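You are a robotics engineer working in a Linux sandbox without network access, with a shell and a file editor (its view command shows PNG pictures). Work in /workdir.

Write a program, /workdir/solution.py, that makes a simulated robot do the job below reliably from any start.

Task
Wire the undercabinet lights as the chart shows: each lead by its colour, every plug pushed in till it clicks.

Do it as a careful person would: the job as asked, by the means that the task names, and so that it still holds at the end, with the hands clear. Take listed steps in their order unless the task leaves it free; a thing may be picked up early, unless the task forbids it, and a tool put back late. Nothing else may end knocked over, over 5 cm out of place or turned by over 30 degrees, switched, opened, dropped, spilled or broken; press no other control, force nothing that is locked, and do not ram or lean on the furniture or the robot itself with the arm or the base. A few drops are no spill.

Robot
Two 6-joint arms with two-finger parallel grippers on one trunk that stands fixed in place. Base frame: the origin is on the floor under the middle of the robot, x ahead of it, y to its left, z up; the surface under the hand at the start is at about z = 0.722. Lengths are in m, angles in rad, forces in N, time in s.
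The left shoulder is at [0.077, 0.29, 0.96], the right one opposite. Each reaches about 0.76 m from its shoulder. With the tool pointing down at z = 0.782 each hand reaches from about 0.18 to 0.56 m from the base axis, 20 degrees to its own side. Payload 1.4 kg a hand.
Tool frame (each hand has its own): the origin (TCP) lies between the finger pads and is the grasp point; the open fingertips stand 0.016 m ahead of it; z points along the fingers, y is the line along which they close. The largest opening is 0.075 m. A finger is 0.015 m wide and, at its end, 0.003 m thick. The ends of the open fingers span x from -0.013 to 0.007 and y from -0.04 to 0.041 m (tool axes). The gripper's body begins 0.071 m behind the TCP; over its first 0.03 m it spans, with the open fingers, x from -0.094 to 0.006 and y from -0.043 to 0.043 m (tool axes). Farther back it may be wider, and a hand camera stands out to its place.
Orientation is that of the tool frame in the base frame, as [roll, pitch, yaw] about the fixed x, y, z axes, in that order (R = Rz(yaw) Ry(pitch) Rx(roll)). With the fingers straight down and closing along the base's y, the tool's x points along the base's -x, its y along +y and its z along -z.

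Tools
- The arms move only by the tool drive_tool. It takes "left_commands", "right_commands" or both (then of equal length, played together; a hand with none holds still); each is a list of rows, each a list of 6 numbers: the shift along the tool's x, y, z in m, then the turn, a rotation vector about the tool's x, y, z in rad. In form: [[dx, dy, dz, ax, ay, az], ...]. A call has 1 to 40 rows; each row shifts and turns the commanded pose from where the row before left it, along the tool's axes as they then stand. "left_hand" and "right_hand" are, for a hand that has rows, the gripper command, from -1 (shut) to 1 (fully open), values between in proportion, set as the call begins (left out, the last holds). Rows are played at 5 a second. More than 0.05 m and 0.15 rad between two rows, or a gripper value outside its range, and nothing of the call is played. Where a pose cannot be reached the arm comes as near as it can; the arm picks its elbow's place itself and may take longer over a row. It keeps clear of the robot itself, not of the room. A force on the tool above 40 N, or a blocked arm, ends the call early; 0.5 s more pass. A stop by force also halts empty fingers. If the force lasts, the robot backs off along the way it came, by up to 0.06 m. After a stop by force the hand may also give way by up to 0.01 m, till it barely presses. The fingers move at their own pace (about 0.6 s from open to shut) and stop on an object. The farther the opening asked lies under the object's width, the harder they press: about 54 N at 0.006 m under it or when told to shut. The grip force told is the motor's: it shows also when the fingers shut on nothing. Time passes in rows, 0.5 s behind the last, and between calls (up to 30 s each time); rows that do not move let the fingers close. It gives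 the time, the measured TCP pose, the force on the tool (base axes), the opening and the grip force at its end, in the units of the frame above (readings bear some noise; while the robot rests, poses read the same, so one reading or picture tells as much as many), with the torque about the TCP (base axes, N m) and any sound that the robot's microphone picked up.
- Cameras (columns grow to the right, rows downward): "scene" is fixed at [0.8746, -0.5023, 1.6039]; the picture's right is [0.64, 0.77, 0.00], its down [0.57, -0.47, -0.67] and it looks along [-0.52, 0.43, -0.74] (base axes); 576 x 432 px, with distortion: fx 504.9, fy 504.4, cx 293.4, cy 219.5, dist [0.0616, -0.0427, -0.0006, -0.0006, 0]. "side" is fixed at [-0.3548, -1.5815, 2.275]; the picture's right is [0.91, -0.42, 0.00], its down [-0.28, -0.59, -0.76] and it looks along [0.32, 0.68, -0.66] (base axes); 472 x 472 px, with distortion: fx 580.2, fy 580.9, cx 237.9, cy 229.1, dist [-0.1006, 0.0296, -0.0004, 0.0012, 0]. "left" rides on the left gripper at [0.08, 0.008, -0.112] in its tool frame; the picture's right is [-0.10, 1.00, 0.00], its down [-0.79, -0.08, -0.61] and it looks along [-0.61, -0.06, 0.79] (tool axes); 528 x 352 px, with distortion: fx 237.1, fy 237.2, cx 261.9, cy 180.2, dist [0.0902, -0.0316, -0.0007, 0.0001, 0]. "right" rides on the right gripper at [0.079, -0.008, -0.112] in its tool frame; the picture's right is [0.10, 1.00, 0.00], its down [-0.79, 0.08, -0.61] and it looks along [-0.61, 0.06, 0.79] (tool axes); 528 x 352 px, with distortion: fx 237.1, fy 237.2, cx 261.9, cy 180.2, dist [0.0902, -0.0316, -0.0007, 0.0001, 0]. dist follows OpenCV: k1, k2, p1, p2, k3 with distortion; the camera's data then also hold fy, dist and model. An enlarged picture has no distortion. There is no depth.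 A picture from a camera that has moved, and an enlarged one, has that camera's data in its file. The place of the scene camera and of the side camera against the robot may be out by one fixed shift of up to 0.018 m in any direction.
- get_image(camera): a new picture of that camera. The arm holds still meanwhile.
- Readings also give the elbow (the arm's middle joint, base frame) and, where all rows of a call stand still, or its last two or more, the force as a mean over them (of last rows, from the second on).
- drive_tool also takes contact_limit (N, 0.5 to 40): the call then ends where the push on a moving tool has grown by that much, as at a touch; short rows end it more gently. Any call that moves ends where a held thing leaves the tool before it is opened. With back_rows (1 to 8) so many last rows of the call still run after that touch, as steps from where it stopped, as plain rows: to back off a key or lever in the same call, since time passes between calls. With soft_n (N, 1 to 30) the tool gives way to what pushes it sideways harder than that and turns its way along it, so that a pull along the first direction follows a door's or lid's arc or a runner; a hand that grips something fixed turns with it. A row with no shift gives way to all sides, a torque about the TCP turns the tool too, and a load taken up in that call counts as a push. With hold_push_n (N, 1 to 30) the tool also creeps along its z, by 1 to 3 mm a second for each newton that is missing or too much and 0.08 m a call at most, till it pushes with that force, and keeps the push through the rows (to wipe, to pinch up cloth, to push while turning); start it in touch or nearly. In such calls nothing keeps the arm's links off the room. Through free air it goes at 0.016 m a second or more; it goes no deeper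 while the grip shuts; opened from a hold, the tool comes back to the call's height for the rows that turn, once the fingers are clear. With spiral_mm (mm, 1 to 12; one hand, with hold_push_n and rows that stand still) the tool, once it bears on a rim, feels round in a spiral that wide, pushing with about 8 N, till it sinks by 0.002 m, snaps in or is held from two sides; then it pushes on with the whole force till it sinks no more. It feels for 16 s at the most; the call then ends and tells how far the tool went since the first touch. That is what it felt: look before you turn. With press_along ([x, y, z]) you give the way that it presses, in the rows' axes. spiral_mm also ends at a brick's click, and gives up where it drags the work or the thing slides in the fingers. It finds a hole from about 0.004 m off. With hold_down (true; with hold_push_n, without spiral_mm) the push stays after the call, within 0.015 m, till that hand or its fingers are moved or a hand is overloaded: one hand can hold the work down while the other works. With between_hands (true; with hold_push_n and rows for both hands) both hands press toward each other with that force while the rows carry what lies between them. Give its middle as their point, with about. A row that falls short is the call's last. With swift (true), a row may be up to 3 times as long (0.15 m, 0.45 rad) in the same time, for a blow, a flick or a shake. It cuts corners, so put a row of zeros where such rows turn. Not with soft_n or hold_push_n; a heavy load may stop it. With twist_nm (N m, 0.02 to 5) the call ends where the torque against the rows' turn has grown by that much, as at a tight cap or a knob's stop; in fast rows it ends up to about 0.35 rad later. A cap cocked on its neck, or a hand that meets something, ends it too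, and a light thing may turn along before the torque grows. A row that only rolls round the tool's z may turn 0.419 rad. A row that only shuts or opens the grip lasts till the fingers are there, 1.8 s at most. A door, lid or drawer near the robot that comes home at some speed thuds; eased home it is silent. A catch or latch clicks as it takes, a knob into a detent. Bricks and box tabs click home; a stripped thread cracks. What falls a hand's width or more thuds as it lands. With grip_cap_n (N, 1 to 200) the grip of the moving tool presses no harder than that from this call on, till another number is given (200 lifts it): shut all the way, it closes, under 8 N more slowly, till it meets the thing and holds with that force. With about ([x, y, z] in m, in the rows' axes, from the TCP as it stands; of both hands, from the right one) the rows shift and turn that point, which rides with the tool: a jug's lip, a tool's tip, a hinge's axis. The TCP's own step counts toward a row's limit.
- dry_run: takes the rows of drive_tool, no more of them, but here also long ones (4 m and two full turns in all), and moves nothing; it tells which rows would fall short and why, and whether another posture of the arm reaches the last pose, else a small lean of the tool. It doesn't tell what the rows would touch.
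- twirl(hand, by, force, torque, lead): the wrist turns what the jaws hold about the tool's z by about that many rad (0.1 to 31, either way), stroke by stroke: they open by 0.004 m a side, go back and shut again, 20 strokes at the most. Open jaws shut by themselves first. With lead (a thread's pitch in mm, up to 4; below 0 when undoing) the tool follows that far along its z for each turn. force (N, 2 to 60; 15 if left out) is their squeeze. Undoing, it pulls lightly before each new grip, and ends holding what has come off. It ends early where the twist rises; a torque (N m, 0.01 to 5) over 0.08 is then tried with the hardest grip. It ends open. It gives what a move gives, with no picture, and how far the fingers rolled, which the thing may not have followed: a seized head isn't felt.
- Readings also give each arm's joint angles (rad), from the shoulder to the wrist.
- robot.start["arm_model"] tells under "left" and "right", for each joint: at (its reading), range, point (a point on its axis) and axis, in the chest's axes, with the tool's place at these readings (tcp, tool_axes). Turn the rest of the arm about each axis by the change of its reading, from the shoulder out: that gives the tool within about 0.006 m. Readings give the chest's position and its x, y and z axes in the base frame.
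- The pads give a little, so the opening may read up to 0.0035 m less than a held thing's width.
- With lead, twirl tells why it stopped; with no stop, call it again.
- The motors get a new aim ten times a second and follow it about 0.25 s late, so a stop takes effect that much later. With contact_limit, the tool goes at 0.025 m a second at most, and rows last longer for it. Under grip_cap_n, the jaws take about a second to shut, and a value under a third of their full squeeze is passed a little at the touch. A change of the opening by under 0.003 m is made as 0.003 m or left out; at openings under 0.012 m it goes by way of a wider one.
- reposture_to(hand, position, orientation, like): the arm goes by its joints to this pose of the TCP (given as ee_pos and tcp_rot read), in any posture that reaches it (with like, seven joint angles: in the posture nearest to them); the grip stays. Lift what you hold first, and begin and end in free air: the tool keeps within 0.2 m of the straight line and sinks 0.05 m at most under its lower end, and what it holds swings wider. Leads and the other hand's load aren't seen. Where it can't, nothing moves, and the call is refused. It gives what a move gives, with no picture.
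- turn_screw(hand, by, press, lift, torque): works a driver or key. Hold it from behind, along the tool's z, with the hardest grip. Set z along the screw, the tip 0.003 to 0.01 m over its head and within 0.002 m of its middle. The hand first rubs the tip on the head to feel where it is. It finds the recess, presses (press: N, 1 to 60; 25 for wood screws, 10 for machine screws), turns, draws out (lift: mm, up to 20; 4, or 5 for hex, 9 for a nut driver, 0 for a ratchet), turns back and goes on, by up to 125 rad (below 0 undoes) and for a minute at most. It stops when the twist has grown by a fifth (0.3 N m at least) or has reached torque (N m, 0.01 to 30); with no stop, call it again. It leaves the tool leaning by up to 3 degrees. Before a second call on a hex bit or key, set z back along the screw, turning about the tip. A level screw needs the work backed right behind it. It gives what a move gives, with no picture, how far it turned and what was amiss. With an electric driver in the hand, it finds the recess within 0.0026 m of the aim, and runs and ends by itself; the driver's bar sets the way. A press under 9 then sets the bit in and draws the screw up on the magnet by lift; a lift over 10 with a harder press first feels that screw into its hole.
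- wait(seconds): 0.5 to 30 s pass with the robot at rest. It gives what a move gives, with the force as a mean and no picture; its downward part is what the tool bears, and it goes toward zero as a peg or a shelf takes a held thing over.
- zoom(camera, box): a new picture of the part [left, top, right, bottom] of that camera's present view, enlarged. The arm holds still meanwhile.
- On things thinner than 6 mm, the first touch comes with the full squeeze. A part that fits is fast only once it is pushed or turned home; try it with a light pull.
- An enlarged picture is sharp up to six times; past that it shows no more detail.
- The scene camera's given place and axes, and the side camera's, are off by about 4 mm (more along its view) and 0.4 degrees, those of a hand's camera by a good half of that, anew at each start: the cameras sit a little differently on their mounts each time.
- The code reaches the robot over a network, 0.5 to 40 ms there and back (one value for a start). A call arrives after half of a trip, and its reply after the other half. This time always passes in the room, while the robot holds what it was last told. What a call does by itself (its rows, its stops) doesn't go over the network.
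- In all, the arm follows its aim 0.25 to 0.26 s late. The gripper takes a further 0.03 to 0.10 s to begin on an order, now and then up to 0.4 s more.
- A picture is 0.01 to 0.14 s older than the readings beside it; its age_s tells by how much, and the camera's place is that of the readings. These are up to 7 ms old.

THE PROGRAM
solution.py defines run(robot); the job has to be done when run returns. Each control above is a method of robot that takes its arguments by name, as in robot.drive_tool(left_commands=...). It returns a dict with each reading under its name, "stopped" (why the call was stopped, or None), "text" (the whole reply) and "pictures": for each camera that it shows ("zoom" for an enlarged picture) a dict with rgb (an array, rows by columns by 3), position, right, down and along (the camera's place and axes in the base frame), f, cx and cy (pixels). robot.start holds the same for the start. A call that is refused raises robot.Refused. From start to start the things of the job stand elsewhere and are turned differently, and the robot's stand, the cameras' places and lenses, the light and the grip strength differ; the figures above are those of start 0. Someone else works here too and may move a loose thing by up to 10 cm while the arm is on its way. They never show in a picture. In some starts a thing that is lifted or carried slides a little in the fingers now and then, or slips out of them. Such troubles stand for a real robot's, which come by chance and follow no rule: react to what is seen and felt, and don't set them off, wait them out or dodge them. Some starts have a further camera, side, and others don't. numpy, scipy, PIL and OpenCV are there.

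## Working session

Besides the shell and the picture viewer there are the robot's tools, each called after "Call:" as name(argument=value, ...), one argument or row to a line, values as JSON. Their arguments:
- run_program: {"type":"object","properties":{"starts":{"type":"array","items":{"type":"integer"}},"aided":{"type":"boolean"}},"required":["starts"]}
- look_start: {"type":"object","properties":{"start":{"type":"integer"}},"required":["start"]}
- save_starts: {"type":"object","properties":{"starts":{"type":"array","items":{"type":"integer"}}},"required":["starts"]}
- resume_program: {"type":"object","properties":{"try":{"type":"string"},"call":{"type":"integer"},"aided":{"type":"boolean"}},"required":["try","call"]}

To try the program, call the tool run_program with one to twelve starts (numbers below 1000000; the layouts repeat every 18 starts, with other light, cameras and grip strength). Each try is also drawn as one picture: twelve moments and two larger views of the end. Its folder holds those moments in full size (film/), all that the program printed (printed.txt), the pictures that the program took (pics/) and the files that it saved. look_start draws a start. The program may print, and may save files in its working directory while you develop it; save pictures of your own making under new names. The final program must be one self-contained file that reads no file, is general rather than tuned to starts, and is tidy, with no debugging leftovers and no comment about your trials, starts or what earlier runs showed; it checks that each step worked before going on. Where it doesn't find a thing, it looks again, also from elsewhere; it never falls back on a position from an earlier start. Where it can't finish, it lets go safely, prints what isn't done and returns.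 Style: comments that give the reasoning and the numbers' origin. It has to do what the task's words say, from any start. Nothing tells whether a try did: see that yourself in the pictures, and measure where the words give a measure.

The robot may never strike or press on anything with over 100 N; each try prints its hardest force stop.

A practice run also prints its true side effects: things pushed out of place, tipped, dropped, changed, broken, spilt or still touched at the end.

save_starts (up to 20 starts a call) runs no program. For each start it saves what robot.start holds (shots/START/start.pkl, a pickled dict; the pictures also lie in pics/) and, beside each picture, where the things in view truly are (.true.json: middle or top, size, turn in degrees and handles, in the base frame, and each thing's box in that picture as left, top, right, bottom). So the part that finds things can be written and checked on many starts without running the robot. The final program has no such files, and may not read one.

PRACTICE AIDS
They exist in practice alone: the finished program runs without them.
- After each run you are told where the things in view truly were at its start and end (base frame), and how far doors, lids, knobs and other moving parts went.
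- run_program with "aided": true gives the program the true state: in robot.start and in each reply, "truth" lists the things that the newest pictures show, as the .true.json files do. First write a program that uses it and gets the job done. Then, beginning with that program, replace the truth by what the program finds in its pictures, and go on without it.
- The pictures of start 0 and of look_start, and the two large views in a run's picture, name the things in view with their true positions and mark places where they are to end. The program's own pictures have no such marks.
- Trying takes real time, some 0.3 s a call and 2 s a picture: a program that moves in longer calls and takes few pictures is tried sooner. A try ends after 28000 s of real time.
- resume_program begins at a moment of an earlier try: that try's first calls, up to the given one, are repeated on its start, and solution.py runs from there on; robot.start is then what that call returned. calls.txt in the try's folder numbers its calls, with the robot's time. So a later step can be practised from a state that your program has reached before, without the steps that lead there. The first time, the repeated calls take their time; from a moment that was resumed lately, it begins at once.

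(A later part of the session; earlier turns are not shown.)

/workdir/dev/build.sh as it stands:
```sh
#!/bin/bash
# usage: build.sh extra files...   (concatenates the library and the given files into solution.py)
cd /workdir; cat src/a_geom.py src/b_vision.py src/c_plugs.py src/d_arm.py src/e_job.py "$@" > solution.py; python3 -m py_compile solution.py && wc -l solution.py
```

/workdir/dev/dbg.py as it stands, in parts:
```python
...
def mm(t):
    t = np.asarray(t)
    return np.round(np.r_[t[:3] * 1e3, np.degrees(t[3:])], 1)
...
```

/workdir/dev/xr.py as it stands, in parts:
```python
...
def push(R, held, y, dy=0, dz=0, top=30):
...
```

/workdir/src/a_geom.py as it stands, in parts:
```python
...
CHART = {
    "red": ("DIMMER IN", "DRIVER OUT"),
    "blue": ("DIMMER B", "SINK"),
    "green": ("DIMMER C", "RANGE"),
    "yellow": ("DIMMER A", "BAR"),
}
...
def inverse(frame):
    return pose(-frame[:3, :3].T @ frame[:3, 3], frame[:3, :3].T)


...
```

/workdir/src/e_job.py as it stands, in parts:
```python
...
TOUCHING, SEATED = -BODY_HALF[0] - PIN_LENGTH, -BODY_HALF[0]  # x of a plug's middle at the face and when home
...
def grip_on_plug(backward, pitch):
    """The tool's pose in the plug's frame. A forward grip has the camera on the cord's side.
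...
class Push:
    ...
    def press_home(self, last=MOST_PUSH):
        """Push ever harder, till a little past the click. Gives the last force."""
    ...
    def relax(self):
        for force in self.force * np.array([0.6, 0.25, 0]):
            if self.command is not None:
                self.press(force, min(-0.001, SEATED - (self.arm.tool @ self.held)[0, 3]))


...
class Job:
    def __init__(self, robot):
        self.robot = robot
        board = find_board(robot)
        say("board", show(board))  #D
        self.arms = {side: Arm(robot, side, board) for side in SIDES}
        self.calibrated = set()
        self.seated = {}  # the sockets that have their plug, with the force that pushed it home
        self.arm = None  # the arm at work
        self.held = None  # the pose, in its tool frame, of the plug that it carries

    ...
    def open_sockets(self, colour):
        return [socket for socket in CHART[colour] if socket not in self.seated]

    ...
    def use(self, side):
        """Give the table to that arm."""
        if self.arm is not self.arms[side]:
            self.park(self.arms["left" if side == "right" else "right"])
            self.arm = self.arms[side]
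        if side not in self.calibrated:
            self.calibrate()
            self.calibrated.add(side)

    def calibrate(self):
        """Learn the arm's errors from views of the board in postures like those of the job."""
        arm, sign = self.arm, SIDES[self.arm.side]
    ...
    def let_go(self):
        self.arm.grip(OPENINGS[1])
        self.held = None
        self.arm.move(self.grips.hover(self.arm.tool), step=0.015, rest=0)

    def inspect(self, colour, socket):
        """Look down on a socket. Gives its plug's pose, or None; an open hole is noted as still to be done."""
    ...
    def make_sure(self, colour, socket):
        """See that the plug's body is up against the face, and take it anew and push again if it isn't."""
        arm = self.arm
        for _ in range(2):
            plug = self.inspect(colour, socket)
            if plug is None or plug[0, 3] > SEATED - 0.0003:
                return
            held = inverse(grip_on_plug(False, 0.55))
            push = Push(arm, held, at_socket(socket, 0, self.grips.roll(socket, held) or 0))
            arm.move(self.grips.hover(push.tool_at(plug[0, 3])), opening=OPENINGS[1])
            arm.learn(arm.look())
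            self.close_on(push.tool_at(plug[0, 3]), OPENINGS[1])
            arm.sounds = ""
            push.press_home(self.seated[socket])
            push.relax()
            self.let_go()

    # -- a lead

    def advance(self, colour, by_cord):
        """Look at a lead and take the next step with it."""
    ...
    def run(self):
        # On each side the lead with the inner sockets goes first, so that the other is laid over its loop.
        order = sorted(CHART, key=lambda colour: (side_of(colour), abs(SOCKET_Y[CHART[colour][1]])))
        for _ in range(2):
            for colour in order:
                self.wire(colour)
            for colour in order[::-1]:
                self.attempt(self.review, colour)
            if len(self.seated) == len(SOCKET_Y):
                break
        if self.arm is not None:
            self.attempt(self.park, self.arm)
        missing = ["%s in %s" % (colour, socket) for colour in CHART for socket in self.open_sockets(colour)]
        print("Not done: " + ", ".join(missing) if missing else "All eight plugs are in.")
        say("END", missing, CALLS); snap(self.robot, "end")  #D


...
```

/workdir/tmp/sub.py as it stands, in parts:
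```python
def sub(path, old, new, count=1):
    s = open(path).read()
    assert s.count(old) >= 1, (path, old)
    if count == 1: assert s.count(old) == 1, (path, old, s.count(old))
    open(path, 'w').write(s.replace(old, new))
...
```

```bash
cd /workdir && cat src/d_arm.py; cat tmp/sub.py
```

```text
# ---------------------------------------------------------------------------
# An arm: its kinematics, what its camera has taught about its errors, its moves
# ---------------------------------------------------------------------------


class Trouble(Exception):
    """A step didn't work out; the job looks again and tries anew."""


JOINTS = [0, 1, 3, 4, 5, 6]  # the readings list seven joints, of which the third is fixed
ELBOW = 2  # among the six that move; it reads 0 when straight
MAX_OPENING = 0.075
CRUISE_HEIGHT = 0.11  # of the TCP; the fingertips then clear the units by 4 cm

# The true tool pose is the read one plus errors, which are learnt from pictures of the board. With their
# spread before any picture: joint zero offsets, joint sag per metre of lever, the board's place and turn
# against the shoulder, the camera's turn on its mount, a rest that changes as the arm moves, and the
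# readings' noise, which is new after each move.
OFFSETS, SAG, SHIFT, TILT, MOUNT, REST, NOISE = (
    slice(a, b) for a, b in ((0, 6), (6, 12), (12, 15), (15, 18), (18, 21), (21, 27), (27, 33)))
ERROR_SPREAD = np.array([0.05] * 6 + [0.08] * 6 + [0.02, 0.02, 0.01] + [0.015, 0.015, 0.05] + [0.005] * 3
                        + [0.001] * 3 + [0.004] * 3 + [0.001] * 6)

# The robot's own shoulder slab in the base frame, and balls (centre, radius) in the tool frame that cover the
# camera, the gripper's body and the wrist. They match the poses that dry_run tells as falling short.
SLAB = np.array([[-0.2, -0.6, 0.75], [0.155, 0.6, 0.85]])
HAND_BALLS = np.array([(0.08, 0, -0.112, 0.038), (-0.044, 0, -0.10, 0.058), (-0.044, 0, -0.17, 0.058)])

# N m per rad of each joint, from how far the joints give way under a push.
STIFFNESS = np.array([330, 330, 330, 13, 12.5, 12.5])


class Arm:
    def __init__(self, robot, side, board):
        self.robot, self.side, self.to_base, self.from_base = robot, side, board, inverse(board)
        start = robot.start
        model = start["arm_model"][side]
        chest = self.from_base @ pose(start["chest position"], np.array(start["chest axes"]).T)
        self.zero, self.limits = np.array(model["at"])[JOINTS], np.array(model["range"])[JOINTS]
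        self.points = place(chest, np.array(model["point"])[JOINTS])
        self.axes = np.array(model["axis"])[JOINTS] @ chest[:3, :3].T
        self.axes /= np.linalg.norm(self.axes, axis=1, keepdims=True)
        self.home = chest @ pose(model["tcp"], np.array(model["tool_axes"]).T)
        self.home[:3, :3] = Rotation.from_matrix(self.home[:3, :3]).as_matrix()
        self.errors, self.doubt = np.zeros(len(ERROR_SPREAD)), np.diag(ERROR_SPREAD ** 2)
        self.joints, self.sounds = self.zero, ""
        self.take(start)
        self.mount = inverse(self.read) @ self.from_base @ camera_pose(start["pictures"][side])

    # -- kinematics

    def chain(self, joints):
        """The tool pose that these joint angles would read as, and its Jacobian."""
        rotation, shift, axes, points = np.eye(3), np.zeros(3), [], []
        for axis, point, angle in zip(self.axes, self.points, joints - self.zero):
            axes.append(rotation @ axis)
            points.append(rotation @ point + shift)
            rotation = rotation @ turn(axis * angle)
            shift = points[-1] - rotation @ point
        tool = pose(shift, rotation) @ self.home
        return tool, np.vstack([np.cross(axes, tool[:3, 3] - np.array(points)).T, np.transpose(axes)])

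    def solve(self, reading, joints):
        """Joint angles near the given ones at which the tool reads so, or None."""
        for _ in range(30):
            tool, jacobian = self.chain(joints)
            miss = np.r_[reading[:3, 3] - tool[:3, 3], rotation_vector(reading[:3, :3] @ tool[:3, :3].T)]
            if np.abs(miss).max() < 2e-4:
                return joints
            step = np.linalg.solve(jacobian.T @ jacobian + 1e-5 * np.eye(6), jacobian.T @ miss)
            joints = joints + step * min(1, 0.5 / np.abs(step).max())
        return None

    def guess(self, tool):
        """A posture to start solving from: the start's, swung toward the tool and rolled to its heading."""
        azimuth, joints = self.azimuth(tool[:3, 3]), self.zero.copy()
        swing = azimuth - self.azimuth(self.home[:3, 3])
        joints[0] += swing * self.axes[0, 2]
        joints[5] += (self.angles(tool)[0] - self.angles(self.home)[0] - swing) * self.axes[5, 2]
        return joints

    def azimuth(self, position):
        return math.atan2(position[1] - self.points[0, 1], position[0] - self.points[0, 0])

    def angles(self, tool):
        """Heading, pitch and roll, with the heading counted the way that the wrist can get there."""
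        angles, azimuth = hand_angles(tool), self.azimuth(tool[:3, 3])
        angles[0] = azimuth + wrapped(angles[0] - azimuth)
        return angles

    # -- errors

    def error_at(self, joints):
        """The twist from the read to the true tool pose, and how it depends on the errors."""
        tool, jacobian = self.chain(joints)
        lever = jacobian[2]
        arm = np.cross(np.eye(3), tool[:3, 3] - self.points[1]).T
        slope = np.hstack([jacobian, jacobian * lever, np.eye(6)[:, :3], np.vstack([arm, np.eye(3)]),
                           np.vstack([np.zeros((3, 3)), tool[:3, :3]]), np.eye(6), jacobian])
        bent = self.chain(joints + self.errors[OFFSETS] + self.errors[SAG] * lever)[0]
        return difference(nudged(bent, slope[:, SHIFT.start:] @ self.errors[SHIFT.start:]), tool), slope

    def reading_for(self, tool, joints=None):
        """What the arm reads when the tool is truly at that pose, and its joints there (None if out of reach)."""
        if joints is None:
            joints = self.guess(tool)
        reading = tool
        for _ in range(3):
            reading = nudged(tool, -self.error_at(joints)[0])
            joints = self.solve(reading, joints)
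            if joints is None:
                break
        return reading, joints

    def allows(self, reading, joints, margin):
        """Whether the joints are margin rad inside their ranges, and the hand is clear of the robot."""
        if joints is None or (joints < self.limits[:, 0] + margin).any() or (joints > self.limits[:, 1] - margin).any():
            return False
        balls = place(self.to_base @ reading, HAND_BALLS[:, :3])
        return bool((gap_to_box(balls, *SLAB) > HAND_BALLS[:, 3] + 0.1 * margin).all())

    def reaches(self, *tools, margin=0.06):
        return all(self.allows(*self.reading_for(tool), margin) for tool in tools)

    def pressing(self, tool, point, force):
        """The command, and its joints, that makes the tool push along x at that point with that force.

        The wrist is far softer than the shoulder, so a command straight ahead would tip the plug and jam it.
        Each joint is instead aimed beyond its place by the torque that the push takes, over its stiffness.
        """
        reading, joints = self.reading_for(tool)
        if joints is None:
            return reading, None
        unloaded, jacobian = self.chain(joints)
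        push = np.array([force, 0, 0])
        joints = joints + jacobian.T @ np.r_[push, np.cross(point - tool[:3, 3], push)] / STIFFNESS
        return nudged(reading, difference(self.chain(joints)[0], unloaded)), joints

    def take(self, reply):
        """Take over the readings of a reply."""
        self.reply, before = reply, self.joints
        self.joints = np.array(reply[self.side + "_joint angles"])[JOINTS]
        self.read = self.from_base @ pose(reply[self.side + "_ee_pos"],
                                          Rotation.from_euler("xyz", reply[self.side + "_tcp_rot"]).as_matrix())
        self.width = reply[self.side + "_width"]
        self.force = self.from_base[:3, :3] @ reply[self.side + "_contact_force"]
        keep = np.ones(len(self.errors))
        keep[REST] = math.exp(-np.linalg.norm(self.joints - before) / 0.6)  # the rest holds only nearby
        keep[NOISE] = np.array_equal(self.joints, before)
        self.errors = self.errors * keep
        self.doubt = self.doubt * np.outer(keep, keep) + np.diag((1 - keep ** 2) * ERROR_SPREAD ** 2)
        self.tool = nudged(self.read, self.error_at(self.joints)[0])

    # -- looking

    def look(self, around=None, magnify=3):
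        """A picture from the hand's camera; with around, an enlarged one about that point."""
        if around is None:
            picture = self.robot.get_image(camera=self.side)["pictures"][self.side]
        else:
            whole = self.robot.start["pictures"][self.side]
            size = np.array(whole["rgb"].shape[1::-1])
            middle = View(whole, self.tool @ self.mount).pixels(around)
            corner = np.clip(middle - size / magnify / 2, 0, size - size / magnify)
            box = [int(value) for value in (*corner, *(corner + size / magnify))]
            picture = self.robot.zoom(camera=self.side, box=box)["pictures"]["zoom"]
        # An enlarged picture may come with axes of its own.
        given = self.from_base @ camera_pose(picture)
        own = pose(self.mount[:3, 3], self.read[:3, :3].T @ given[:3, :3])
        view = View(picture, self.tool @ own)
        view.picture, view.mount = picture, own
        view.width = self.width  #D
        return view

    def learn(self, view):
        """Fit the board in a view taken at the present pose and update the errors (a Kalman step)."""
        view.hide_gripper(view.mount, self.width)
        slope = self.error_at(self.joints)[1]
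        covariance = slope @ self.doubt @ slope.T
        # Fit the board's place against the tool, so that the twist is about the TCP, like the errors'.
        about = pose(self.tool[:3, 3])
        spread = view.focal[0] * math.sqrt(np.trace(covariance[3:, 3:]) + np.trace(covariance[:3, :3]) / 0.2 ** 2)
        starts = [np.eye(4)]
        if spread > 6:
            cameras = [view.camera @ pose((0, 0, nearer), turn([0, 0, spin]))
                       for spin in (-0.08, -0.04, 0, 0.04, 0.08) for nearer in (-0.02, 0, 0.02)]
            starts += [view.camera @ inverse(camera) for _, camera in match_board(view, cameras, 0.22)[:3]]
        reaches = (12, 8, 5, 3, 2) if spread > 6 else (6, 4, 2.5, 2)
        fit = max((fit_board(view, about, covariance, reaches, start @ about, inverse(about)) for start in starts),
                  key=lambda fit: fit.count)
        if fit.count < 60 or fit.share < 0.45:
            say('learn failed', fit.count, round(fit.share, 2)); keep('nolearn', view)  #D
            return False
        twist = difference(about @ inverse(fit.frame) @ self.tool, self.tool)
        say('learn', fit.count, round(fit.share, 2), round(spread, 1), mm(twist))  #D
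        gain = self.doubt @ slope.T @ np.linalg.inv(covariance)
        goal = nudged(self.tool, twist)
        self.doubt = self.doubt - gain @ (covariance - fit.covariance) @ gain.T
        for _ in range(3):  # the model is slightly curved, so the step is repeated on what is left
            self.errors = self.errors + gain @ difference(goal, self.tool)
            self.take(self.reply)
        view.camera = self.tool @ view.mount
        return True

    def measure(self, held):
        """A held plug's pose by a picture alone; under load the arm bends beyond what its joints read."""
        before = self.errors, self.doubt
        self.doubt = self.doubt.copy()
        self.doubt[REST, REST] += np.diag([0.003] * 3 + [0.01] * 3) ** 2
        self.learn(self.look())
        plug = self.tool @ held
        self.errors, self.doubt = before
        self.take(self.reply)
        return plug

    # -- moving

    def path(self, goals, step):
        """The readings, one a row, that lead through the goals in straight lines.

        Where a line leaves the arm's reach, the joints take the direct way to its next point in reach.
        """
        readings, joints, last = [], self.joints, self.tool
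        for goal in goals:
            first, second = self.angles(last), self.angles(goal)
            way = goal[:3, 3] - last[:3, 3]
            count = max(1, math.ceil(max(np.linalg.norm(way) / step, np.linalg.norm(second - first) / 0.12)))
            skipped = 0
            for part in np.arange(1, count + 1) / count:
                tool = hand_pose(last[:3, 3] + part * way, *(first + part * (second - first)))
                reading, ahead = self.reading_for(tool, joints)
                if not self.allows(reading, ahead, 0):
                    skipped += 2
                    continue
                readings += [self.chain(joints + (ahead - joints) * k / (skipped + 1))[0] for k in range(1, skipped + 1)]
                readings.append(reading)
                joints, skipped = ahead, 0
            if skipped:
                raise Trouble("a place is out of the %s arm's reach" % self.side)
            last = goal
        return readings

    def drive(self, readings, opening=None, rest=2, start=None, **options):
        """Go through the readings. The rows begin at the read pose, so the command keeps its lead over it."""
        rows, last = [], self.read if start is None else start
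        for reading in readings:
            twist = difference(reading, last)
            count = 1 + int(max(np.linalg.norm(twist[:3]) / 0.045, np.linalg.norm(twist[3:]) / 0.14))
            for _ in range(count):
                rows.append((twist.reshape(2, 3) @ last[:3, :3] / count).ravel().tolist())
                last = nudged(last, twist / count)
        rows += [[0.0] * 6] * rest
        if opening is not None:
            options[self.side + "_hand"] = 2 * opening / MAX_OPENING - 1
        for first in range(0, len(rows), 40):
            self.take(self.robot.drive_tool(**{self.side + "_commands": rows[first:first + 40]}, **options))
            self.sounds += "".join(line for line in self.reply["text"].splitlines() if "heard" in line)
            if self.reply["stopped"]:
                say("STOPPED", extra(self.reply))  #D
                return False
        return True

    def move(self, *goals, step=0.025, **options):
        if not self.drive(self.path(goals, step), **options):
            raise Trouble("the %s arm was stopped: %s" % (self.side, self.reply["stopped"]))

    def settle(self, goal, support=math.inf):
        """Take out the soft joints' lag, unless something bears the hand up with over support newtons."""
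        for _ in range(3):
            miss = difference(goal, self.tool)
            if self.force[2] > support or np.linalg.norm(miss[:3]) < 0.0015 and np.linalg.norm(miss[3:]) < 0.02:
                break
            self.move(nudged(self.tool, 0.85 * miss), rest=1)

    def grip(self, opening):
        """Set the fingers, and tell where they have stopped."""
        self.drive([], opening, rest=4)
        return self.width

    def above(self, tool, height):
        """A pose in reach over the tool at that height or more, leaning differently where it must."""
        heading, pitch, _ = self.angles(tool)
        spot = np.array([*tool[:2, 3], max(height, tool[2, 3])])
        azimuth = self.azimuth(spot)
        for inward in (0, 0.03, -0.03, 0.06):
            for lean in (0, 0.15, -0.15, 0.3, -0.3, 0.45, -0.45, 0.6):
                raised = hand_pose(spot - inward * np.array([math.cos(azimuth), math.sin(azimuth), 0]), heading, pitch + lean)
                if self.reaches(raised, margin=0.02):
                    return raised
        raise Trouble("the %s arm finds no way up" % self.side)

    def leaning_out(self, position, heading, lean):
        """A tool pose with the fingers leant away from the shoulder, which lets the hand rise higher."""
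        azimuth = self.azimuth(position)
        tilt = turn(lean * np.array([math.sin(azimuth), -math.cos(azimuth), 0]))
        return pose(position, tilt @ hand_pose(position, heading)[:3, :3])

    def travel(self, goal, height=CRUISE_HEIGHT, **options):
        """Go up, across and down."""
        self.move(self.above(self.tool, height), self.above(goal, height), goal, step=0.035, **options)
def sub(path, old, new, count=1):
    s = open(path).read()
    assert s.count(old) >= 1, (path, old)
    if count == 1: assert s.count(old) == 1, (path, old, s.count(old))
    open(path, 'w').write(s.replace(old, new))
A,B,C,D,J=['/workdir/src/%s.py'%n for n in ('a_geom','b_vision','c_plugs','d_arm','e_job')]
```

```bash
cd /workdir && cat > tmp/e3.py <<'EOF'
exec(open('tmp/sub.py').read())
sub(J, '''        arm = self.arm
        for _ in range(2):
            plug = self.inspect(colour, socket)
            if plug is None or plug[0, 3] > SEATED - 0.0003:
                return
            held = inverse(grip_on_plug(False, 0.55))
''', '''        arm, plug = self.arm, self.inspect(colour, socket)
        if plug is not None and plug[0, 3] < SEATED - 0.0003:  # a plug that is home is seen at 0 to 1 mm past its place
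            held = inverse(grip_on_plug(False, 0.55))
''')
sub(J, '''            push.press_home(self.seated[socket])
            push.relax()
            self.let_go()
''', '''            push.press_home(self.seated[socket])
            push.relax()
            self.let_go()
            plug = self.inspect(colour, socket)
        # A latched plug that sits askew seems up to 1 mm out, one that only rests against the catch 5 mm.
        self.confirmed[socket] = plug is not None and plug[0, 3] > SEATED - 0.002
''')
sub(J, '''        self.arm = None  # the arm at work
''', '''        self.confirmed = {}  # for each of these, whether the last look showed its plug home
        self.arm = None  # the arm at work
''')
sub(J, '''        missing = ["%s in %s" % (colour, socket) for colour in CHART for socket in self.open_sockets(colour)]
        print("Not done: " + ", ".join(missing) if missing else "All eight plugs are in.")
''', '''        missing = ["%s in %s" % (colour, socket) for colour in CHART for socket in CHART[colour] if not self.confirmed.get(socket)]
        print("Not done, or not seen to be home: " + ", ".join(missing) if missing else "All eight plugs are in.")
''')
EOF
python3 tmp/e3.py && dev/build.sh dev/dbg.py && sed -n 292,306p src/e_job.py
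```

```text
1707 solution.py
        """Learn the arm's errors from views of the board in postures like those of the job."""
        arm, sign = self.arm, SIDES[self.arm.side]
        pictures = [self.robot.start["pictures"][arm.side]]
        for y, heading in ((0.42, 1), (0.35, -1), (0.25, 0)):  # turned aside, the camera has bare table behind the tips
            arm.travel(arm.from_base @ hand_pose((0.29, y * sign, 0.92), heading * sign), opening=MAX_OPENING)
            pictures.append(arm.look().picture)
        mount = mount_from_fingertips(pictures, arm.mount, arm.width)
        say("mount", None if mount is None else mm(difference(mount, arm.mount)))  #D
        arm.mount = arm.mount if mount is None else mount
        learnt = 0
        for x, y, z, heading, pitch in ((-0.12, 0.12, 0.2, 0, 0.1), (-0.11, 0.27, 0.14, -0.8, 0.2), (-0.09, 0.12, 0.13, 0.7, 0.1),
                                        (-0.07, 0.12, 0.11, 0, 0.45), (-0.06, 0.31, 0.11, -1.6, 0)):
            arm.travel(arm.above(hand_pose((x, y * sign, z), heading * sign, pitch), z))
            learnt += arm.learn(arm.look())
        if learnt < 3:
```

Call:
run_program(
  starts=[36,39,40,42,51,52,53,43,47,50,45,48],
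  aided=true,
)

```text
start 36: the program ran to its end; ended at 635 s after 514 calls; force stops 0; side effects: none; picture: runs/031_start36/film.png
truly, at the start (base frame, m): red lead middle [0.502, 0.394, 0.725]; red plug middle [0.41, 0.488, 0.729], turned -126.0 degrees; red plug middle [0.385, 0.454, 0.729], turned -126.0 degrees; blue lead middle [0.363, 0.403, 0.73]; blue plug middle [0.234, 0.381, 0.729], turned -70.0 degrees; blue plug middle [0.248, 0.341, 0.729], turned -70.0 degrees; green lead middle [0.39, -0.284, 0.725]; green plug middle [0.258, -0.258, 0.729], turned -68.0 degrees; green plug middle [0.274, -0.297, 0.729], turned -68.0 degrees; yellow lead middle [0.353, -0.467, 0.725]; yellow plug middle [0.237, -0.405, 0.729], turned -109.0 degrees; yellow plug middle [0.223, -0.445, 0.729], turned -109.0 degrees
truly, at the end (base frame, m): red lead middle [0.297, 0.139, 0.739]; red plug middle [0.416, 0.072, 0.758], turned 100.0 degrees; red plug middle [0.416, 0.243, 0.758], turned 90.0 degrees; blue lead middle [0.295, 0.057, 0.735]; blue plug middle [0.416, -0.02, 0.758], turned 90.0 degrees; blue plug middle [0.416, 0.148, 0.758], turned 91.0 degrees; green lead middle [0.302, -0.064, 0.734]; green plug middle [0.416, -0.142, 0.758], turned 90.0 degrees; green plug middle [0.416, -0.066, 0.758], turned 90.0 degrees; yellow lead middle [0.306, -0.1, 0.738]; yellow plug middle [0.416, -0.23, 0.758], turned 90.0 degrees; yellow plug middle [0.416, 0.026, 0.758], turned 90.0 degrees
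All eight plugs are in.

start 39: the program ran to its end; ended at 651 s after 516 calls; force stops 0; side effects: none; picture: runs/031_start39/film.png
truly, at the start (base frame, m): red lead middle [0.408, 0.5, 0.725]; red plug middle [0.302, 0.578, 0.729], turned -117.0 degrees; red plug middle [0.283, 0.54, 0.729], turned -117.0 degrees; blue lead middle [0.412, 0.251, 0.749]; blue plug middle [0.38, 0.374, 0.729], turned -121.0 degrees; blue plug middle [0.358, 0.338, 0.729], turned -121.0 degrees; green lead middle [0.423, -0.199, 0.725]; green plug middle [0.293, -0.166, 0.729], turned -86.0 degrees; green plug middle [0.296, -0.208, 0.729], turned -86.0 degrees; yellow lead middle [0.554, -0.299, 0.725]; yellow plug middle [0.423, -0.286, 0.729], turned -86.0 degrees; yellow plug middle [0.426, -0.328, 0.729], turned -86.0 degrees
truly, at the end (base frame, m): red lead middle [0.295, 0.253, 0.739]; red plug middle [0.416, 0.172, 0.758], turned 90.0 degrees; red plug middle [0.416, 0.343, 0.759], turned 91.0 degrees; blue lead middle [0.3, 0.183, 0.736]; blue plug middle [0.416, 0.08, 0.758], turned 89.0 degrees; blue plug middle [0.416, 0.247, 0.758], turned 91.0 degrees; green lead middle [0.298, 0.031, 0.735]; green plug middle [0.416, -0.042, 0.758], turned 90.0 degrees; green plug middle [0.416, 0.034, 0.758], turned 90.0 degrees; yellow lead middle [0.306, 0.002, 0.739]; yellow plug middle [0.416, -0.13, 0.758], turned 89.0 degrees; yellow plug middle [0.416, 0.126, 0.758], turned 90.0 degrees
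All eight plugs are in.

start 40: the program ran to its end; ended at 674 s after 537 calls; force stops 0; side effects: none; picture: runs/031_start40/film.png
truly, at the start (base frame, m): red lead middle [0.602, 0.621, 0.725]; red plug middle [0.47, 0.62, 0.729], turned -80.0 degrees; red plug middle [0.477, 0.578, 0.729], turned -80.0 degrees; blue lead middle [0.444, 0.504, 0.725]; blue plug middle [0.325, 0.447, 0.729], turned -55.0 degrees; blue plug middle [0.349, 0.412, 0.729], turned -55.0 degrees; green lead middle [0.445, -0.127, 0.725]; green plug middle [0.338, -0.082, 0.729], turned -52.0 degrees; green plug middle [0.364, -0.115, 0.729], turned -52.0 degrees; yellow lead middle [0.534, -0.322, 0.725]; yellow plug middle [0.412, -0.273, 0.729], turned -103.0 degrees; yellow plug middle [0.402, -0.313, 0.729], turned -103.0 degrees
truly, at the end (base frame, m): red lead middle [0.394, 0.248, 0.737]; red plug middle [0.516, 0.172, 0.758], turned 90.0 degrees; red plug middle [0.516, 0.343, 0.758], turned 90.0 degrees; blue lead middle [0.395, 0.157, 0.734]; blue plug middle [0.516, 0.08, 0.758], turned 89.0 degrees; blue plug middle [0.516, 0.248, 0.758], turned 90.0 degrees; green lead middle [0.425, 0.062, 0.738]; green plug middle [0.516, -0.042, 0.758], turned 90.0 degrees; green plug middle [0.516, 0.034, 0.758], turned 90.0 degrees; yellow lead middle [0.405, 0.0, 0.737]; yellow plug middle [0.516, -0.13, 0.758], turned 90.0 degrees; yellow plug middle [0.516, 0.125, 0.758], turned 91.0 degrees
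All eight plugs are in.

start 42: the program ran to its end; ended at 686 s after 542 calls; force stops 0; side effects: none; picture: runs/031_start42/film.png
truly, at the start (base frame, m): red lead middle [0.643, 0.51, 0.725]; red plug middle [0.521, 0.561, 0.729], turned -103.0 degrees; red plug middle [0.512, 0.52, 0.729], turned -103.0 degrees; blue lead middle [0.5, 0.391, 0.726]; blue plug middle [0.451, 0.35, 0.729], turned -120.0 degrees; blue plug middle [0.43, 0.314, 0.729], turned -120.0 degrees; green lead middle [0.55, -0.204, 0.725]; green plug middle [0.419, -0.185, 0.729], turned -89.0 degrees; green plug middle [0.42, -0.227, 0.729], turned -89.0 degrees; yellow lead middle [0.532, -0.369, 0.725]; yellow plug middle [0.405, -0.337, 0.729], turned -95.0 degrees; yellow plug middle [0.401, -0.379, 0.729], turned -95.0 degrees
truly, at the end (base frame, m): red lead middle [0.394, 0.252, 0.737]; red plug middle [0.516, 0.172, 0.758], turned 91.0 degrees; red plug middle [0.516, 0.343, 0.758], turned 90.0 degrees; blue lead middle [0.416, 0.118, 0.737]; blue plug middle [0.516, 0.08, 0.758], turned 90.0 degrees; blue plug middle [0.516, 0.248, 0.758], turned 90.0 degrees; green lead middle [0.395, 0.025, 0.739]; green plug middle [0.516, -0.042, 0.758], turned 90.0 degrees; green plug middle [0.516, 0.034, 0.758], turned 105.0 degrees; yellow lead middle [0.406, 0.005, 0.74]; yellow plug middle [0.516, -0.13, 0.758], turned 90.0 degrees; yellow plug middle [0.516, 0.126, 0.758], turned -90.0 degrees
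All eight plugs are in.

start 51: the program ran to its end; ended at 758 s after 596 calls; force stops 2, the hardest at 63 N; side effects: none; picture: runs/031_start51/film.png
truly, at the start (base frame, m): red lead middle [0.534, 0.393, 0.725]; red plug middle [0.405, 0.419, 0.729], turned -92.0 degrees; red plug middle [0.404, 0.377, 0.729], turned -92.0 degrees; blue lead middle [0.427, 0.263, 0.725]; blue plug middle [0.321, 0.238, 0.729], turned -100.0 degrees; blue plug middle [0.314, 0.197, 0.729], turned -100.0 degrees; green lead middle [0.47, -0.363, 0.725]; green plug middle [0.351, -0.305, 0.729], turned -74.0 degrees; green plug middle [0.363, -0.345, 0.729], turned -74.0 degrees; yellow lead middle [0.378, -0.381, 0.725]; yellow plug middle [0.246, -0.361, 0.729], turned -64.0 degrees; yellow plug middle [0.265, -0.398, 0.729], turned -64.0 degrees
truly, at the end (base frame, m): red lead middle [0.294, 0.102, 0.737]; red plug middle [0.416, 0.022, 0.758], turned 90.0 degrees; red plug middle [0.416, 0.193, 0.758], turned 90.0 degrees; blue lead middle [0.307, -0.018, 0.734]; blue plug middle [0.416, -0.07, 0.758], turned 90.0 degrees; blue plug middle [0.416, 0.098, 0.758], turned 90.0 degrees; green lead middle [0.317, -0.094, 0.737]; green plug middle [0.416, -0.192, 0.758], turned 90.0 degrees; green plug middle [0.416, -0.116, 0.758], turned 90.0 degrees; yellow lead middle [0.307, -0.14, 0.741]; yellow plug middle [0.416, -0.28, 0.758], turned 90.0 degrees; yellow plug middle [0.416, -0.024, 0.758], turned 91.0 degrees
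Trying anew: the right arm was stopped: stopped in row 3 (right hand): the force on the tool passed its limit at 63 N (the readings are from after the stop); the commanded pose is now the measured one
Trying anew: the right arm was stopped: stopped in row 3 (right hand): the force on the tool passed its limit at 47 N (the readings are from after the stop); the commanded pose is now the measured one
All eight plugs are in.

start 52: the program ran to its end; ended at 646 s after 523 calls; force stops 0; side effects: none; picture: runs/031_start52/film.png
truly, at the start (base frame, m): red lead middle [0.448, 0.402, 0.725]; red plug middle [0.316, 0.408, 0.729], turned -83.0 degrees; red plug middle [0.321, 0.366, 0.729], turned -83.0 degrees; blue lead middle [0.482, 0.196, 0.751]; blue plug middle [0.39, 0.265, 0.729], turned -110.0 degrees; blue plug middle [0.375, 0.225, 0.729], turned -110.0 degrees; green lead middle [0.458, -0.367, 0.725]; green plug middle [0.352, -0.287, 0.729], turned -101.0 degrees; green plug middle [0.344, -0.328, 0.729], turned -101.0 degrees; yellow lead middle [0.542, -0.479, 0.725]; yellow plug middle [0.414, -0.507, 0.729], turned -69.0 degrees; yellow plug middle [0.429, -0.546, 0.729], turned -69.0 degrees
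truly, at the end (base frame, m): red lead middle [0.295, 0.096, 0.737]; red plug middle [0.416, 0.022, 0.758], turned 90.0 degrees; red plug middle [0.416, 0.193, 0.758], turned 90.0 degrees; blue lead middle [0.306, 0.022, 0.734]; blue plug middle [0.416, -0.07, 0.758], turned 90.0 degrees; blue plug middle [0.416, 0.098, 0.758], turned -76.0 degrees; green lead middle [0.306, -0.105, 0.735]; green plug middle [0.416, -0.192, 0.758], turned 90.0 degrees; green plug middle [0.416, -0.116, 0.758], turned 90.0 degrees; yellow lead middle [0.306, -0.153, 0.738]; yellow plug middle [0.416, -0.28, 0.758], turned 90.0 degrees; yellow plug middle [0.416, -0.024, 0.758], turned 90.0 degrees
All eight plugs are in.

start 53: the program ran to its end; ended at 738 s after 589 calls; force stops 0; side effects: none; picture: runs/031_start53/film.png
truly, at the start (base frame, m): red lead middle [0.64, 0.443, 0.725]; red plug middle [0.518, 0.395, 0.729], turned -59.0 degrees; red plug middle [0.539, 0.359, 0.729], turned -59.0 degrees; blue lead middle [0.478, 0.21, 0.725]; blue plug middle [0.361, 0.232, 0.729], turned -113.0 degrees; blue plug middle [0.345, 0.193, 0.729], turned -113.0 degrees; green lead middle [0.565, -0.41, 0.725]; green plug middle [0.446, -0.357, 0.729], turned -67.0 degrees; green plug middle [0.463, -0.395, 0.729], turned -67.0 degrees; yellow lead middle [0.487, -0.452, 0.725]; yellow plug middle [0.373, -0.382, 0.729], turned -105.0 degrees; yellow plug middle [0.362, -0.423, 0.729], turned -105.0 degrees
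truly, at the end (base frame, m): red lead middle [0.394, 0.05, 0.737]; red plug middle [0.516, -0.028, 0.758], turned 90.0 degrees; red plug middle [0.516, 0.143, 0.758], turned 90.0 degrees; blue lead middle [0.402, -0.064, 0.734]; blue plug middle [0.515, -0.12, 0.758], turned 88.0 degrees; blue plug middle [0.516, 0.048, 0.758], turned 90.0 degrees; green lead middle [0.422, -0.138, 0.737]; green plug middle [0.516, -0.242, 0.758], turned 90.0 degrees; green plug middle [0.516, -0.166, 0.758], turned 90.0 degrees; yellow lead middle [0.407, -0.192, 0.738]; yellow plug middle [0.516, -0.33, 0.758], turned 90.0 degrees; yellow plug middle [0.516, -0.074, 0.758], turned -139.0 degrees
All eight plugs are in.

start 43: the program ran to its end; ended at 670 s after 534 calls; force stops 0; side effects: none; picture: runs/031_start43/film.png
truly, at the start (base frame, m): red lead middle [0.552, 0.377, 0.725]; red plug middle [0.42, 0.379, 0.729], turned -82.0 degrees; red plug middle [0.426, 0.338, 0.729], turned -82.0 degrees; blue lead middle [0.447, 0.3, 0.725]; blue plug middle [0.316, 0.299, 0.729], turned -80.0 degrees; blue plug middle [0.323, 0.258, 0.729], turned -80.0 degrees; green lead middle [0.432, -0.373, 0.725]; green plug middle [0.32, -0.299, 0.729], turned -90.0 degrees; green plug middle [0.32, -0.341, 0.729], turned -90.0 degrees; yellow lead middle [0.396, -0.511, 0.725]; yellow plug middle [0.271, -0.471, 0.729], turned -98.0 degrees; yellow plug middle [0.265, -0.513, 0.729], turned -98.0 degrees
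truly, at the end (base frame, m): red lead middle [0.344, 0.045, 0.741]; red plug middle [0.466, -0.028, 0.758], turned 83.0 degrees; red plug middle [0.466, 0.143, 0.758], turned 91.0 degrees; blue lead middle [0.346, -0.048, 0.737]; blue plug middle [0.466, -0.12, 0.758], turned 49.0 degrees; blue plug middle [0.466, 0.048, 0.758], turned 90.0 degrees; green lead middle [0.357, -0.155, 0.735]; green plug middle [0.466, -0.242, 0.758], turned 90.0 degrees; green plug middle [0.466, -0.166, 0.758], turned 90.0 degrees; yellow lead middle [0.355, -0.201, 0.739]; yellow plug middle [0.466, -0.33, 0.758], turned 90.0 degrees; yellow plug middle [0.466, -0.074, 0.758], turned 90.0 degrees
All eight plugs are in.

start 47: the program ran to its end; ended at 654 s after 529 calls; force stops 0; side effects: none; picture: runs/031_start47/film.png
truly, at the start (base frame, m): red lead middle [0.554, 0.586, 0.725]; red plug middle [0.423, 0.594, 0.729], turned -84.0 degrees; red plug middle [0.427, 0.552, 0.729], turned -84.0 degrees; blue lead middle [0.392, 0.459, 0.725]; blue plug middle [0.261, 0.446, 0.729], turned -75.0 degrees; blue plug middle [0.272, 0.406, 0.729], turned -75.0 degrees; green lead middle [0.381, -0.18, 0.725]; green plug middle [0.252, -0.148, 0.729], turned -69.0 degrees; green plug middle [0.267, -0.187, 0.729], turned -69.0 degrees; yellow lead middle [0.509, -0.332, 0.725]; yellow plug middle [0.378, -0.347, 0.729], turned -74.0 degrees; yellow plug middle [0.389, -0.387, 0.729], turned -74.0 degrees
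truly, at the end (base frame, m): red lead middle [0.294, 0.247, 0.737]; red plug middle [0.416, 0.172, 0.758], turned 90.0 degrees; red plug middle [0.416, 0.343, 0.758], turned 91.0 degrees; blue lead middle [0.296, 0.158, 0.734]; blue plug middle [0.416, 0.08, 0.758], turned 90.0 degrees; blue plug middle [0.416, 0.248, 0.758], turned 90.0 degrees; green lead middle [0.303, 0.039, 0.735]; green plug middle [0.416, -0.042, 0.758], turned 90.0 degrees; green plug middle [0.416, 0.034, 0.758], turned 90.0 degrees; yellow lead middle [0.307, 0.004, 0.737]; yellow plug middle [0.416, -0.13, 0.758], turned 90.0 degrees; yellow plug middle [0.416, 0.126, 0.758], turned -91.0 degrees
All eight plugs are in.

start 50: the program ran to its end; ended at 664 s after 536 calls; force stops 1, the hardest at 69 N; side effects: none; picture: runs/031_start50/film.png
truly, at the start (base frame, m): red lead middle [0.444, 0.53, 0.725]; red plug middle [0.312, 0.521, 0.729], turned -77.0 degrees; red plug middle [0.321, 0.48, 0.729], turned -77.0 degrees; blue lead middle [0.369, 0.389, 0.725]; blue plug middle [0.247, 0.437, 0.729], turned -103.0 degrees; blue plug middle [0.237, 0.396, 0.729], turned -103.0 degrees; green lead middle [0.366, -0.287, 0.725]; green plug middle [0.236, -0.267, 0.729], turned -89.0 degrees; green plug middle [0.236, -0.309, 0.729], turned -89.0 degrees; yellow lead middle [0.56, -0.404, 0.725]; yellow plug middle [0.431, -0.377, 0.729], turned -92.0 degrees; yellow plug middle [0.43, -0.419, 0.729], turned -92.0 degrees
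truly, at the end (base frame, m): red lead middle [0.295, 0.194, 0.737]; red plug middle [0.416, 0.122, 0.758], turned 90.0 degrees; red plug middle [0.416, 0.293, 0.758], turned 90.0 degrees; blue lead middle [0.298, 0.097, 0.736]; blue plug middle [0.416, 0.03, 0.758], turned 79.0 degrees; blue plug middle [0.416, 0.198, 0.758], turned 91.0 degrees; green lead middle [0.298, -0.021, 0.738]; green plug middle [0.416, -0.092, 0.758], turned 90.0 degrees; green plug middle [0.416, -0.016, 0.758], turned 98.0 degrees; yellow lead middle [0.304, -0.051, 0.741]; yellow plug middle [0.416, -0.18, 0.758], turned 90.0 degrees; yellow plug middle [0.416, 0.076, 0.758], turned 90.0 degrees
Trying anew: the left arm was stopped: stopped in row 3 (left hand): the force on the tool passed its limit at 69 N (the readings are from after the stop) (hand on the robot's body); the commanded pose is now the measured one
All eight plugs are in.

start 45: the program ran to its end; ended at 631 s after 515 calls; force stops 0; side effects: none; picture: runs/031_start45/film.png
truly, at the start (base frame, m): red lead middle [0.402, 0.548, 0.725]; red plug middle [0.277, 0.505, 0.729], turned -62.0 degrees; red plug middle [0.297, 0.468, 0.729], turned -62.0 degrees; blue lead middle [0.447, 0.39, 0.725]; blue plug middle [0.319, 0.422, 0.729], turned -95.0 degrees; blue plug middle [0.316, 0.38, 0.729], turned -95.0 degrees; green lead middle [0.486, -0.312, 0.725]; green plug middle [0.38, -0.235, 0.729], turned -117.0 degrees; green plug middle [0.36, -0.272, 0.729], turned -117.0 degrees; yellow lead middle [0.395, -0.442, 0.725]; yellow plug middle [0.3, -0.35, 0.729], turned -125.0 degrees; yellow plug middle [0.276, -0.385, 0.729], turned -125.0 degrees
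truly, at the end (base frame, m): red lead middle [0.345, 0.195, 0.737]; red plug middle [0.466, 0.122, 0.758], turned 90.0 degrees; red plug middle [0.466, 0.293, 0.758], turned 91.0 degrees; blue lead middle [0.348, 0.096, 0.736]; blue plug middle [0.466, 0.03, 0.758], turned 70.0 degrees; blue plug middle [0.466, 0.198, 0.758], turned 90.0 degrees; green lead middle [0.342, -0.035, 0.735]; green plug middle [0.466, -0.092, 0.758], turned 90.0 degrees; green plug middle [0.466, -0.016, 0.758], turned 90.0 degrees; yellow lead middle [0.355, -0.049, 0.74]; yellow plug middle [0.466, -0.18, 0.758], turned 90.0 degrees; yellow plug middle [0.466, 0.076, 0.758], turned 90.0 degrees
All eight plugs are in.

start 48: the program ran to its end; ended at 653 s after 511 calls; force stops 0; side effects: none; picture: runs/031_start48/film.png
truly, at the start (base frame, m): red lead middle [0.371, 0.495, 0.725]; red plug middle [0.246, 0.454, 0.729], turned -63.0 degrees; red plug middle [0.266, 0.417, 0.729], turned -63.0 degrees; blue lead middle [0.42, 0.319, 0.725]; blue plug middle [0.296, 0.345, 0.729], turned -102.0 degrees; blue plug middle [0.287, 0.303, 0.729], turned -102.0 degrees; green lead middle [0.365, -0.278, 0.725]; green plug middle [0.239, -0.23, 0.729], turned -84.0 degrees; green plug middle [0.244, -0.271, 0.729], turned -84.0 degrees; yellow lead middle [0.44, -0.432, 0.725]; yellow plug middle [0.308, -0.433, 0.729], turned -80.0 degrees; yellow plug middle [0.315, -0.474, 0.729], turned -80.0 degrees; wiring chart middle [0.668, -0.064, 0.855], turned -93.0 degrees
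truly, at the end (base frame, m): red lead middle [0.295, 0.144, 0.737]; red plug middle [0.416, 0.072, 0.758], turned 90.0 degrees; red plug middle [0.416, 0.243, 0.758], turned 90.0 degrees; blue lead middle [0.297, 0.048, 0.734]; blue plug middle [0.416, -0.02, 0.758], turned 90.0 degrees; blue plug middle [0.416, 0.148, 0.758], turned 90.0 degrees; green lead middle [0.297, -0.071, 0.735]; green plug middle [0.416, -0.142, 0.758], turned 90.0 degrees; green plug middle [0.416, -0.066, 0.758], turned 90.0 degrees; yellow lead middle [0.306, -0.1, 0.739]; yellow plug middle [0.415, -0.23, 0.758], turned 90.0 degrees; yellow plug middle [0.416, 0.026, 0.758], turned 90.0 degrees
All eight plugs are in.
```

```bash
cd /workdir && for s in 50 51; do echo == $s; grep -v "^\[[0-9]*\] \(learn \|push\|spot\|gate2\|touch\|hole\|rub\|INSPECT\|edge roll\|inhand\|DEPTH\)" runs/031_start$s/log.txt | cut -c1-260 | grep -B8 -A8 STOPPED; done
```

```text
== 50
[140] SURVEY red [-108.2  427.5    7.8 -167.4   -3.2   -1.8] [-117.7  468.2    7.9 -167.    -4.4   -0.3] truth [-111.  461.    7.  -77.   90.] [-102.  420.    7.  -77.   90.]
[149] closed 0.0129 [-1.   0.2  0.5  0.1 -0.1 -0.2] [-4.6 -3.9  2.9] 0.032
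[149] landing [-110.    40.     6.9  -95.6    0.     0. ] -1.0
[152] hang [-125.3  181.1  475.1   87.2   -8.3  -47. ] [-113.  172.  469.   -3.   89.] [ -97.  241.   32. -168.    0.]
[167] SURVEY red [-111.1   32.9   11.7  -52.6   21.5   -1.7] [-98.7 251.2   7.1  21.4  -0.4  -1.4] truth [-105.   25.   12.   37.   68.] [-93. 244.   7. 111.  90.]
[175] closed 0.0129 [-0.1  0.9 -0.1  0.4 -0.1  0.2] [-3.7  3.4  2. ] 0.022
[200] SEATED DIMMER IN [-13.6  -0.3  -0.9   0.4   0.3  -0.8] [-2.9  1.   1.4] 
[212] SURVEY red [-98.2 251.5   7.1  28.2  -0.5  -1.5] truth [-7. 61. 36. 90. 89.] [-92. 244.   7. 118.  90.]
[215] STOPPED stops so far: 1, the hardest at 69 N / stopped in row 3 (left hand): the force on the tool passed its limit at 69 N (the readings are from after the stop) (hand on the robot's body); the commanded pose is now the measured one
[215] TROUBLE the left arm was stopped: stopped in row 3 (left hand): the force on the tool passed its limit at 69 N (the readings are from after the stop) (hand on the robot's body); the commanded pose is now the measured one
[225] SURVEY red [-98.1 251.6   7.   28.4   0.   -1.3] truth [-7. 61. 36. 90. 89.] [-92. 244.   7. 118.  90.]
[230] closed 0.0133 [ 1.9 -0.1 -0.4 -0.2 -0.5  0.4] [-1.6 -1.4  5.3] 0.032
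[255] SEATED DRIVER OUT [-15.8  -0.8   0.4  -0.3  -0.1  -0.3] [ 2.1 -0.6  3.7] stops so far: 1, the hardest at 69 N
[267] mount [-1.2 -0.6  5.8  0.   0.   0. ]
[285] SURVEY green [-193.4 -318.9    7.2 -179.7   -0.7   -1.2] [-192.8 -360.9    7.  -179.3   -0.2    1.2] truth [-187. -327.    7.  -89.   90.] [-187. -369.    7.  -89.   90.]
[290] closed 0.0129 [ 0.3  1.3 -0.1 -0.1 -0.1 -0. ] [ 2.3 -0.3  0.6] 0.032
[290] landing [-110.  -100.     6.9  103.1    0.     0. ] 1.0
== 51
[362] closed 0.0128 [-2.7  0.7  1.8  0.1  0.2  0. ] [0.8 0.5 0.4] 0.022
[388] SEATED RANGE [-14.5   0.5  -0.4  -0.1  -0.3   0.7] [-0.2  0.6  0.2] 
[398] no plug at [  -4.  -372.   -52.5]
[402] SURVEY yellow [-186.2 -313.9    7.7 -157.2    1.1   -5. ] [-163.7 -350.7    7.2 -153.3   -0.4    2. ] truth [-188. -333.    7.  -68.   90.] [-165. -369.    7.  -63.   90.]
[407] closed 0.0131 [ 1.1 -0.5 -0.5 -0.1 -0.1  0.1] [-4.4 -0.   1.6] 0.032
[407] landing [-135.  -130.     6.9   89.     0.     0. ] 1.0
[410] hang [-123.  -267.7  476.5  -90.8   -1.6   47.6] [ -99. -337.   45.  -35.   19.] [-116. -283.  471.  180.   85.]
[425] SURVEY yellow [-128.3 -129.1    8.7   91.3   -1.7   13.7] [ -91.8 -319.1    7.8   29.5   -0.     8. ] truth [ -93. -336.    7.  120.   90.] [-136. -147.   10. -179.   90.]
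[432] STOPPED stops so far: 1, the hardest at 63 N / stopped in row 3 (right hand): the force on the tool passed its limit at 63 N (the readings are from after the stop); the commanded pose is now the measured one
[432] TROUBLE the right arm was stopped: stopped in row 3 (right hand): the force on the tool passed its limit at 63 N (the readings are from after the stop); the commanded pose is now the measured one
[443] SURVEY yellow [-128.5 -129.2    9.9   90.3    1.   -48. ] [ -91.8 -319.     7.7   29.5    0.1    7.4] truth [ -93. -336.    7.  120.   90.] [-136. -147.   10. -179.   90.]
[449] STOPPED stops so far: 2, the hardest at 63 N / stopped in row 3 (right hand): the force on the tool passed its limit at 47 N (the readings are from after the stop); the commanded pose is now the measured one
[449] TROUBLE the right arm was stopped: stopped in row 3 (right hand): the force on the tool passed its limit at 47 N (the readings are from after the stop); the commanded pose is now the measured one
[460] SURVEY yellow [-128.4 -129.2    8.9   91.1   -2.1   14.5] [ -91.7 -319.1    7.7   29.7   -0.2    7.3] truth [ -93. -336.    7.  120.   90.] [-136. -147.   10. -180.   90.]
[460] BY CORD [-128.4 -129.2    8.9   91.1   -2.1   14.5]
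[467] closed 0.0016 [-0.8  0.4 -0.6  0.  -0.   0. ] [-0.1 -0.8  0.1] 0.032
[467] landing [-135.  -130.     6.9   89.     0.     0. ] 1.0
[482] SURVEY yellow [-125.  -130.6   10.5   72.1    8.7   16.3] [ -90.6 -319.4    7.6   24.2    0.     6.5] truth [ -92. -336.    7.  114.   90.] [-133. -149.   10.  160.   82.]
[487] closed 0.0131 [ 0.4  0.  -0.1  0.2 -0.1  0.3] [-0.1  0.6  5.4] 0.022
[512] SEATED DIMMER A [-16.1  -0.    0.4  -0.5   0.9   0.5] [-1.1  4.1  4.3] stops so far: 2, the hardest at 63 N
```

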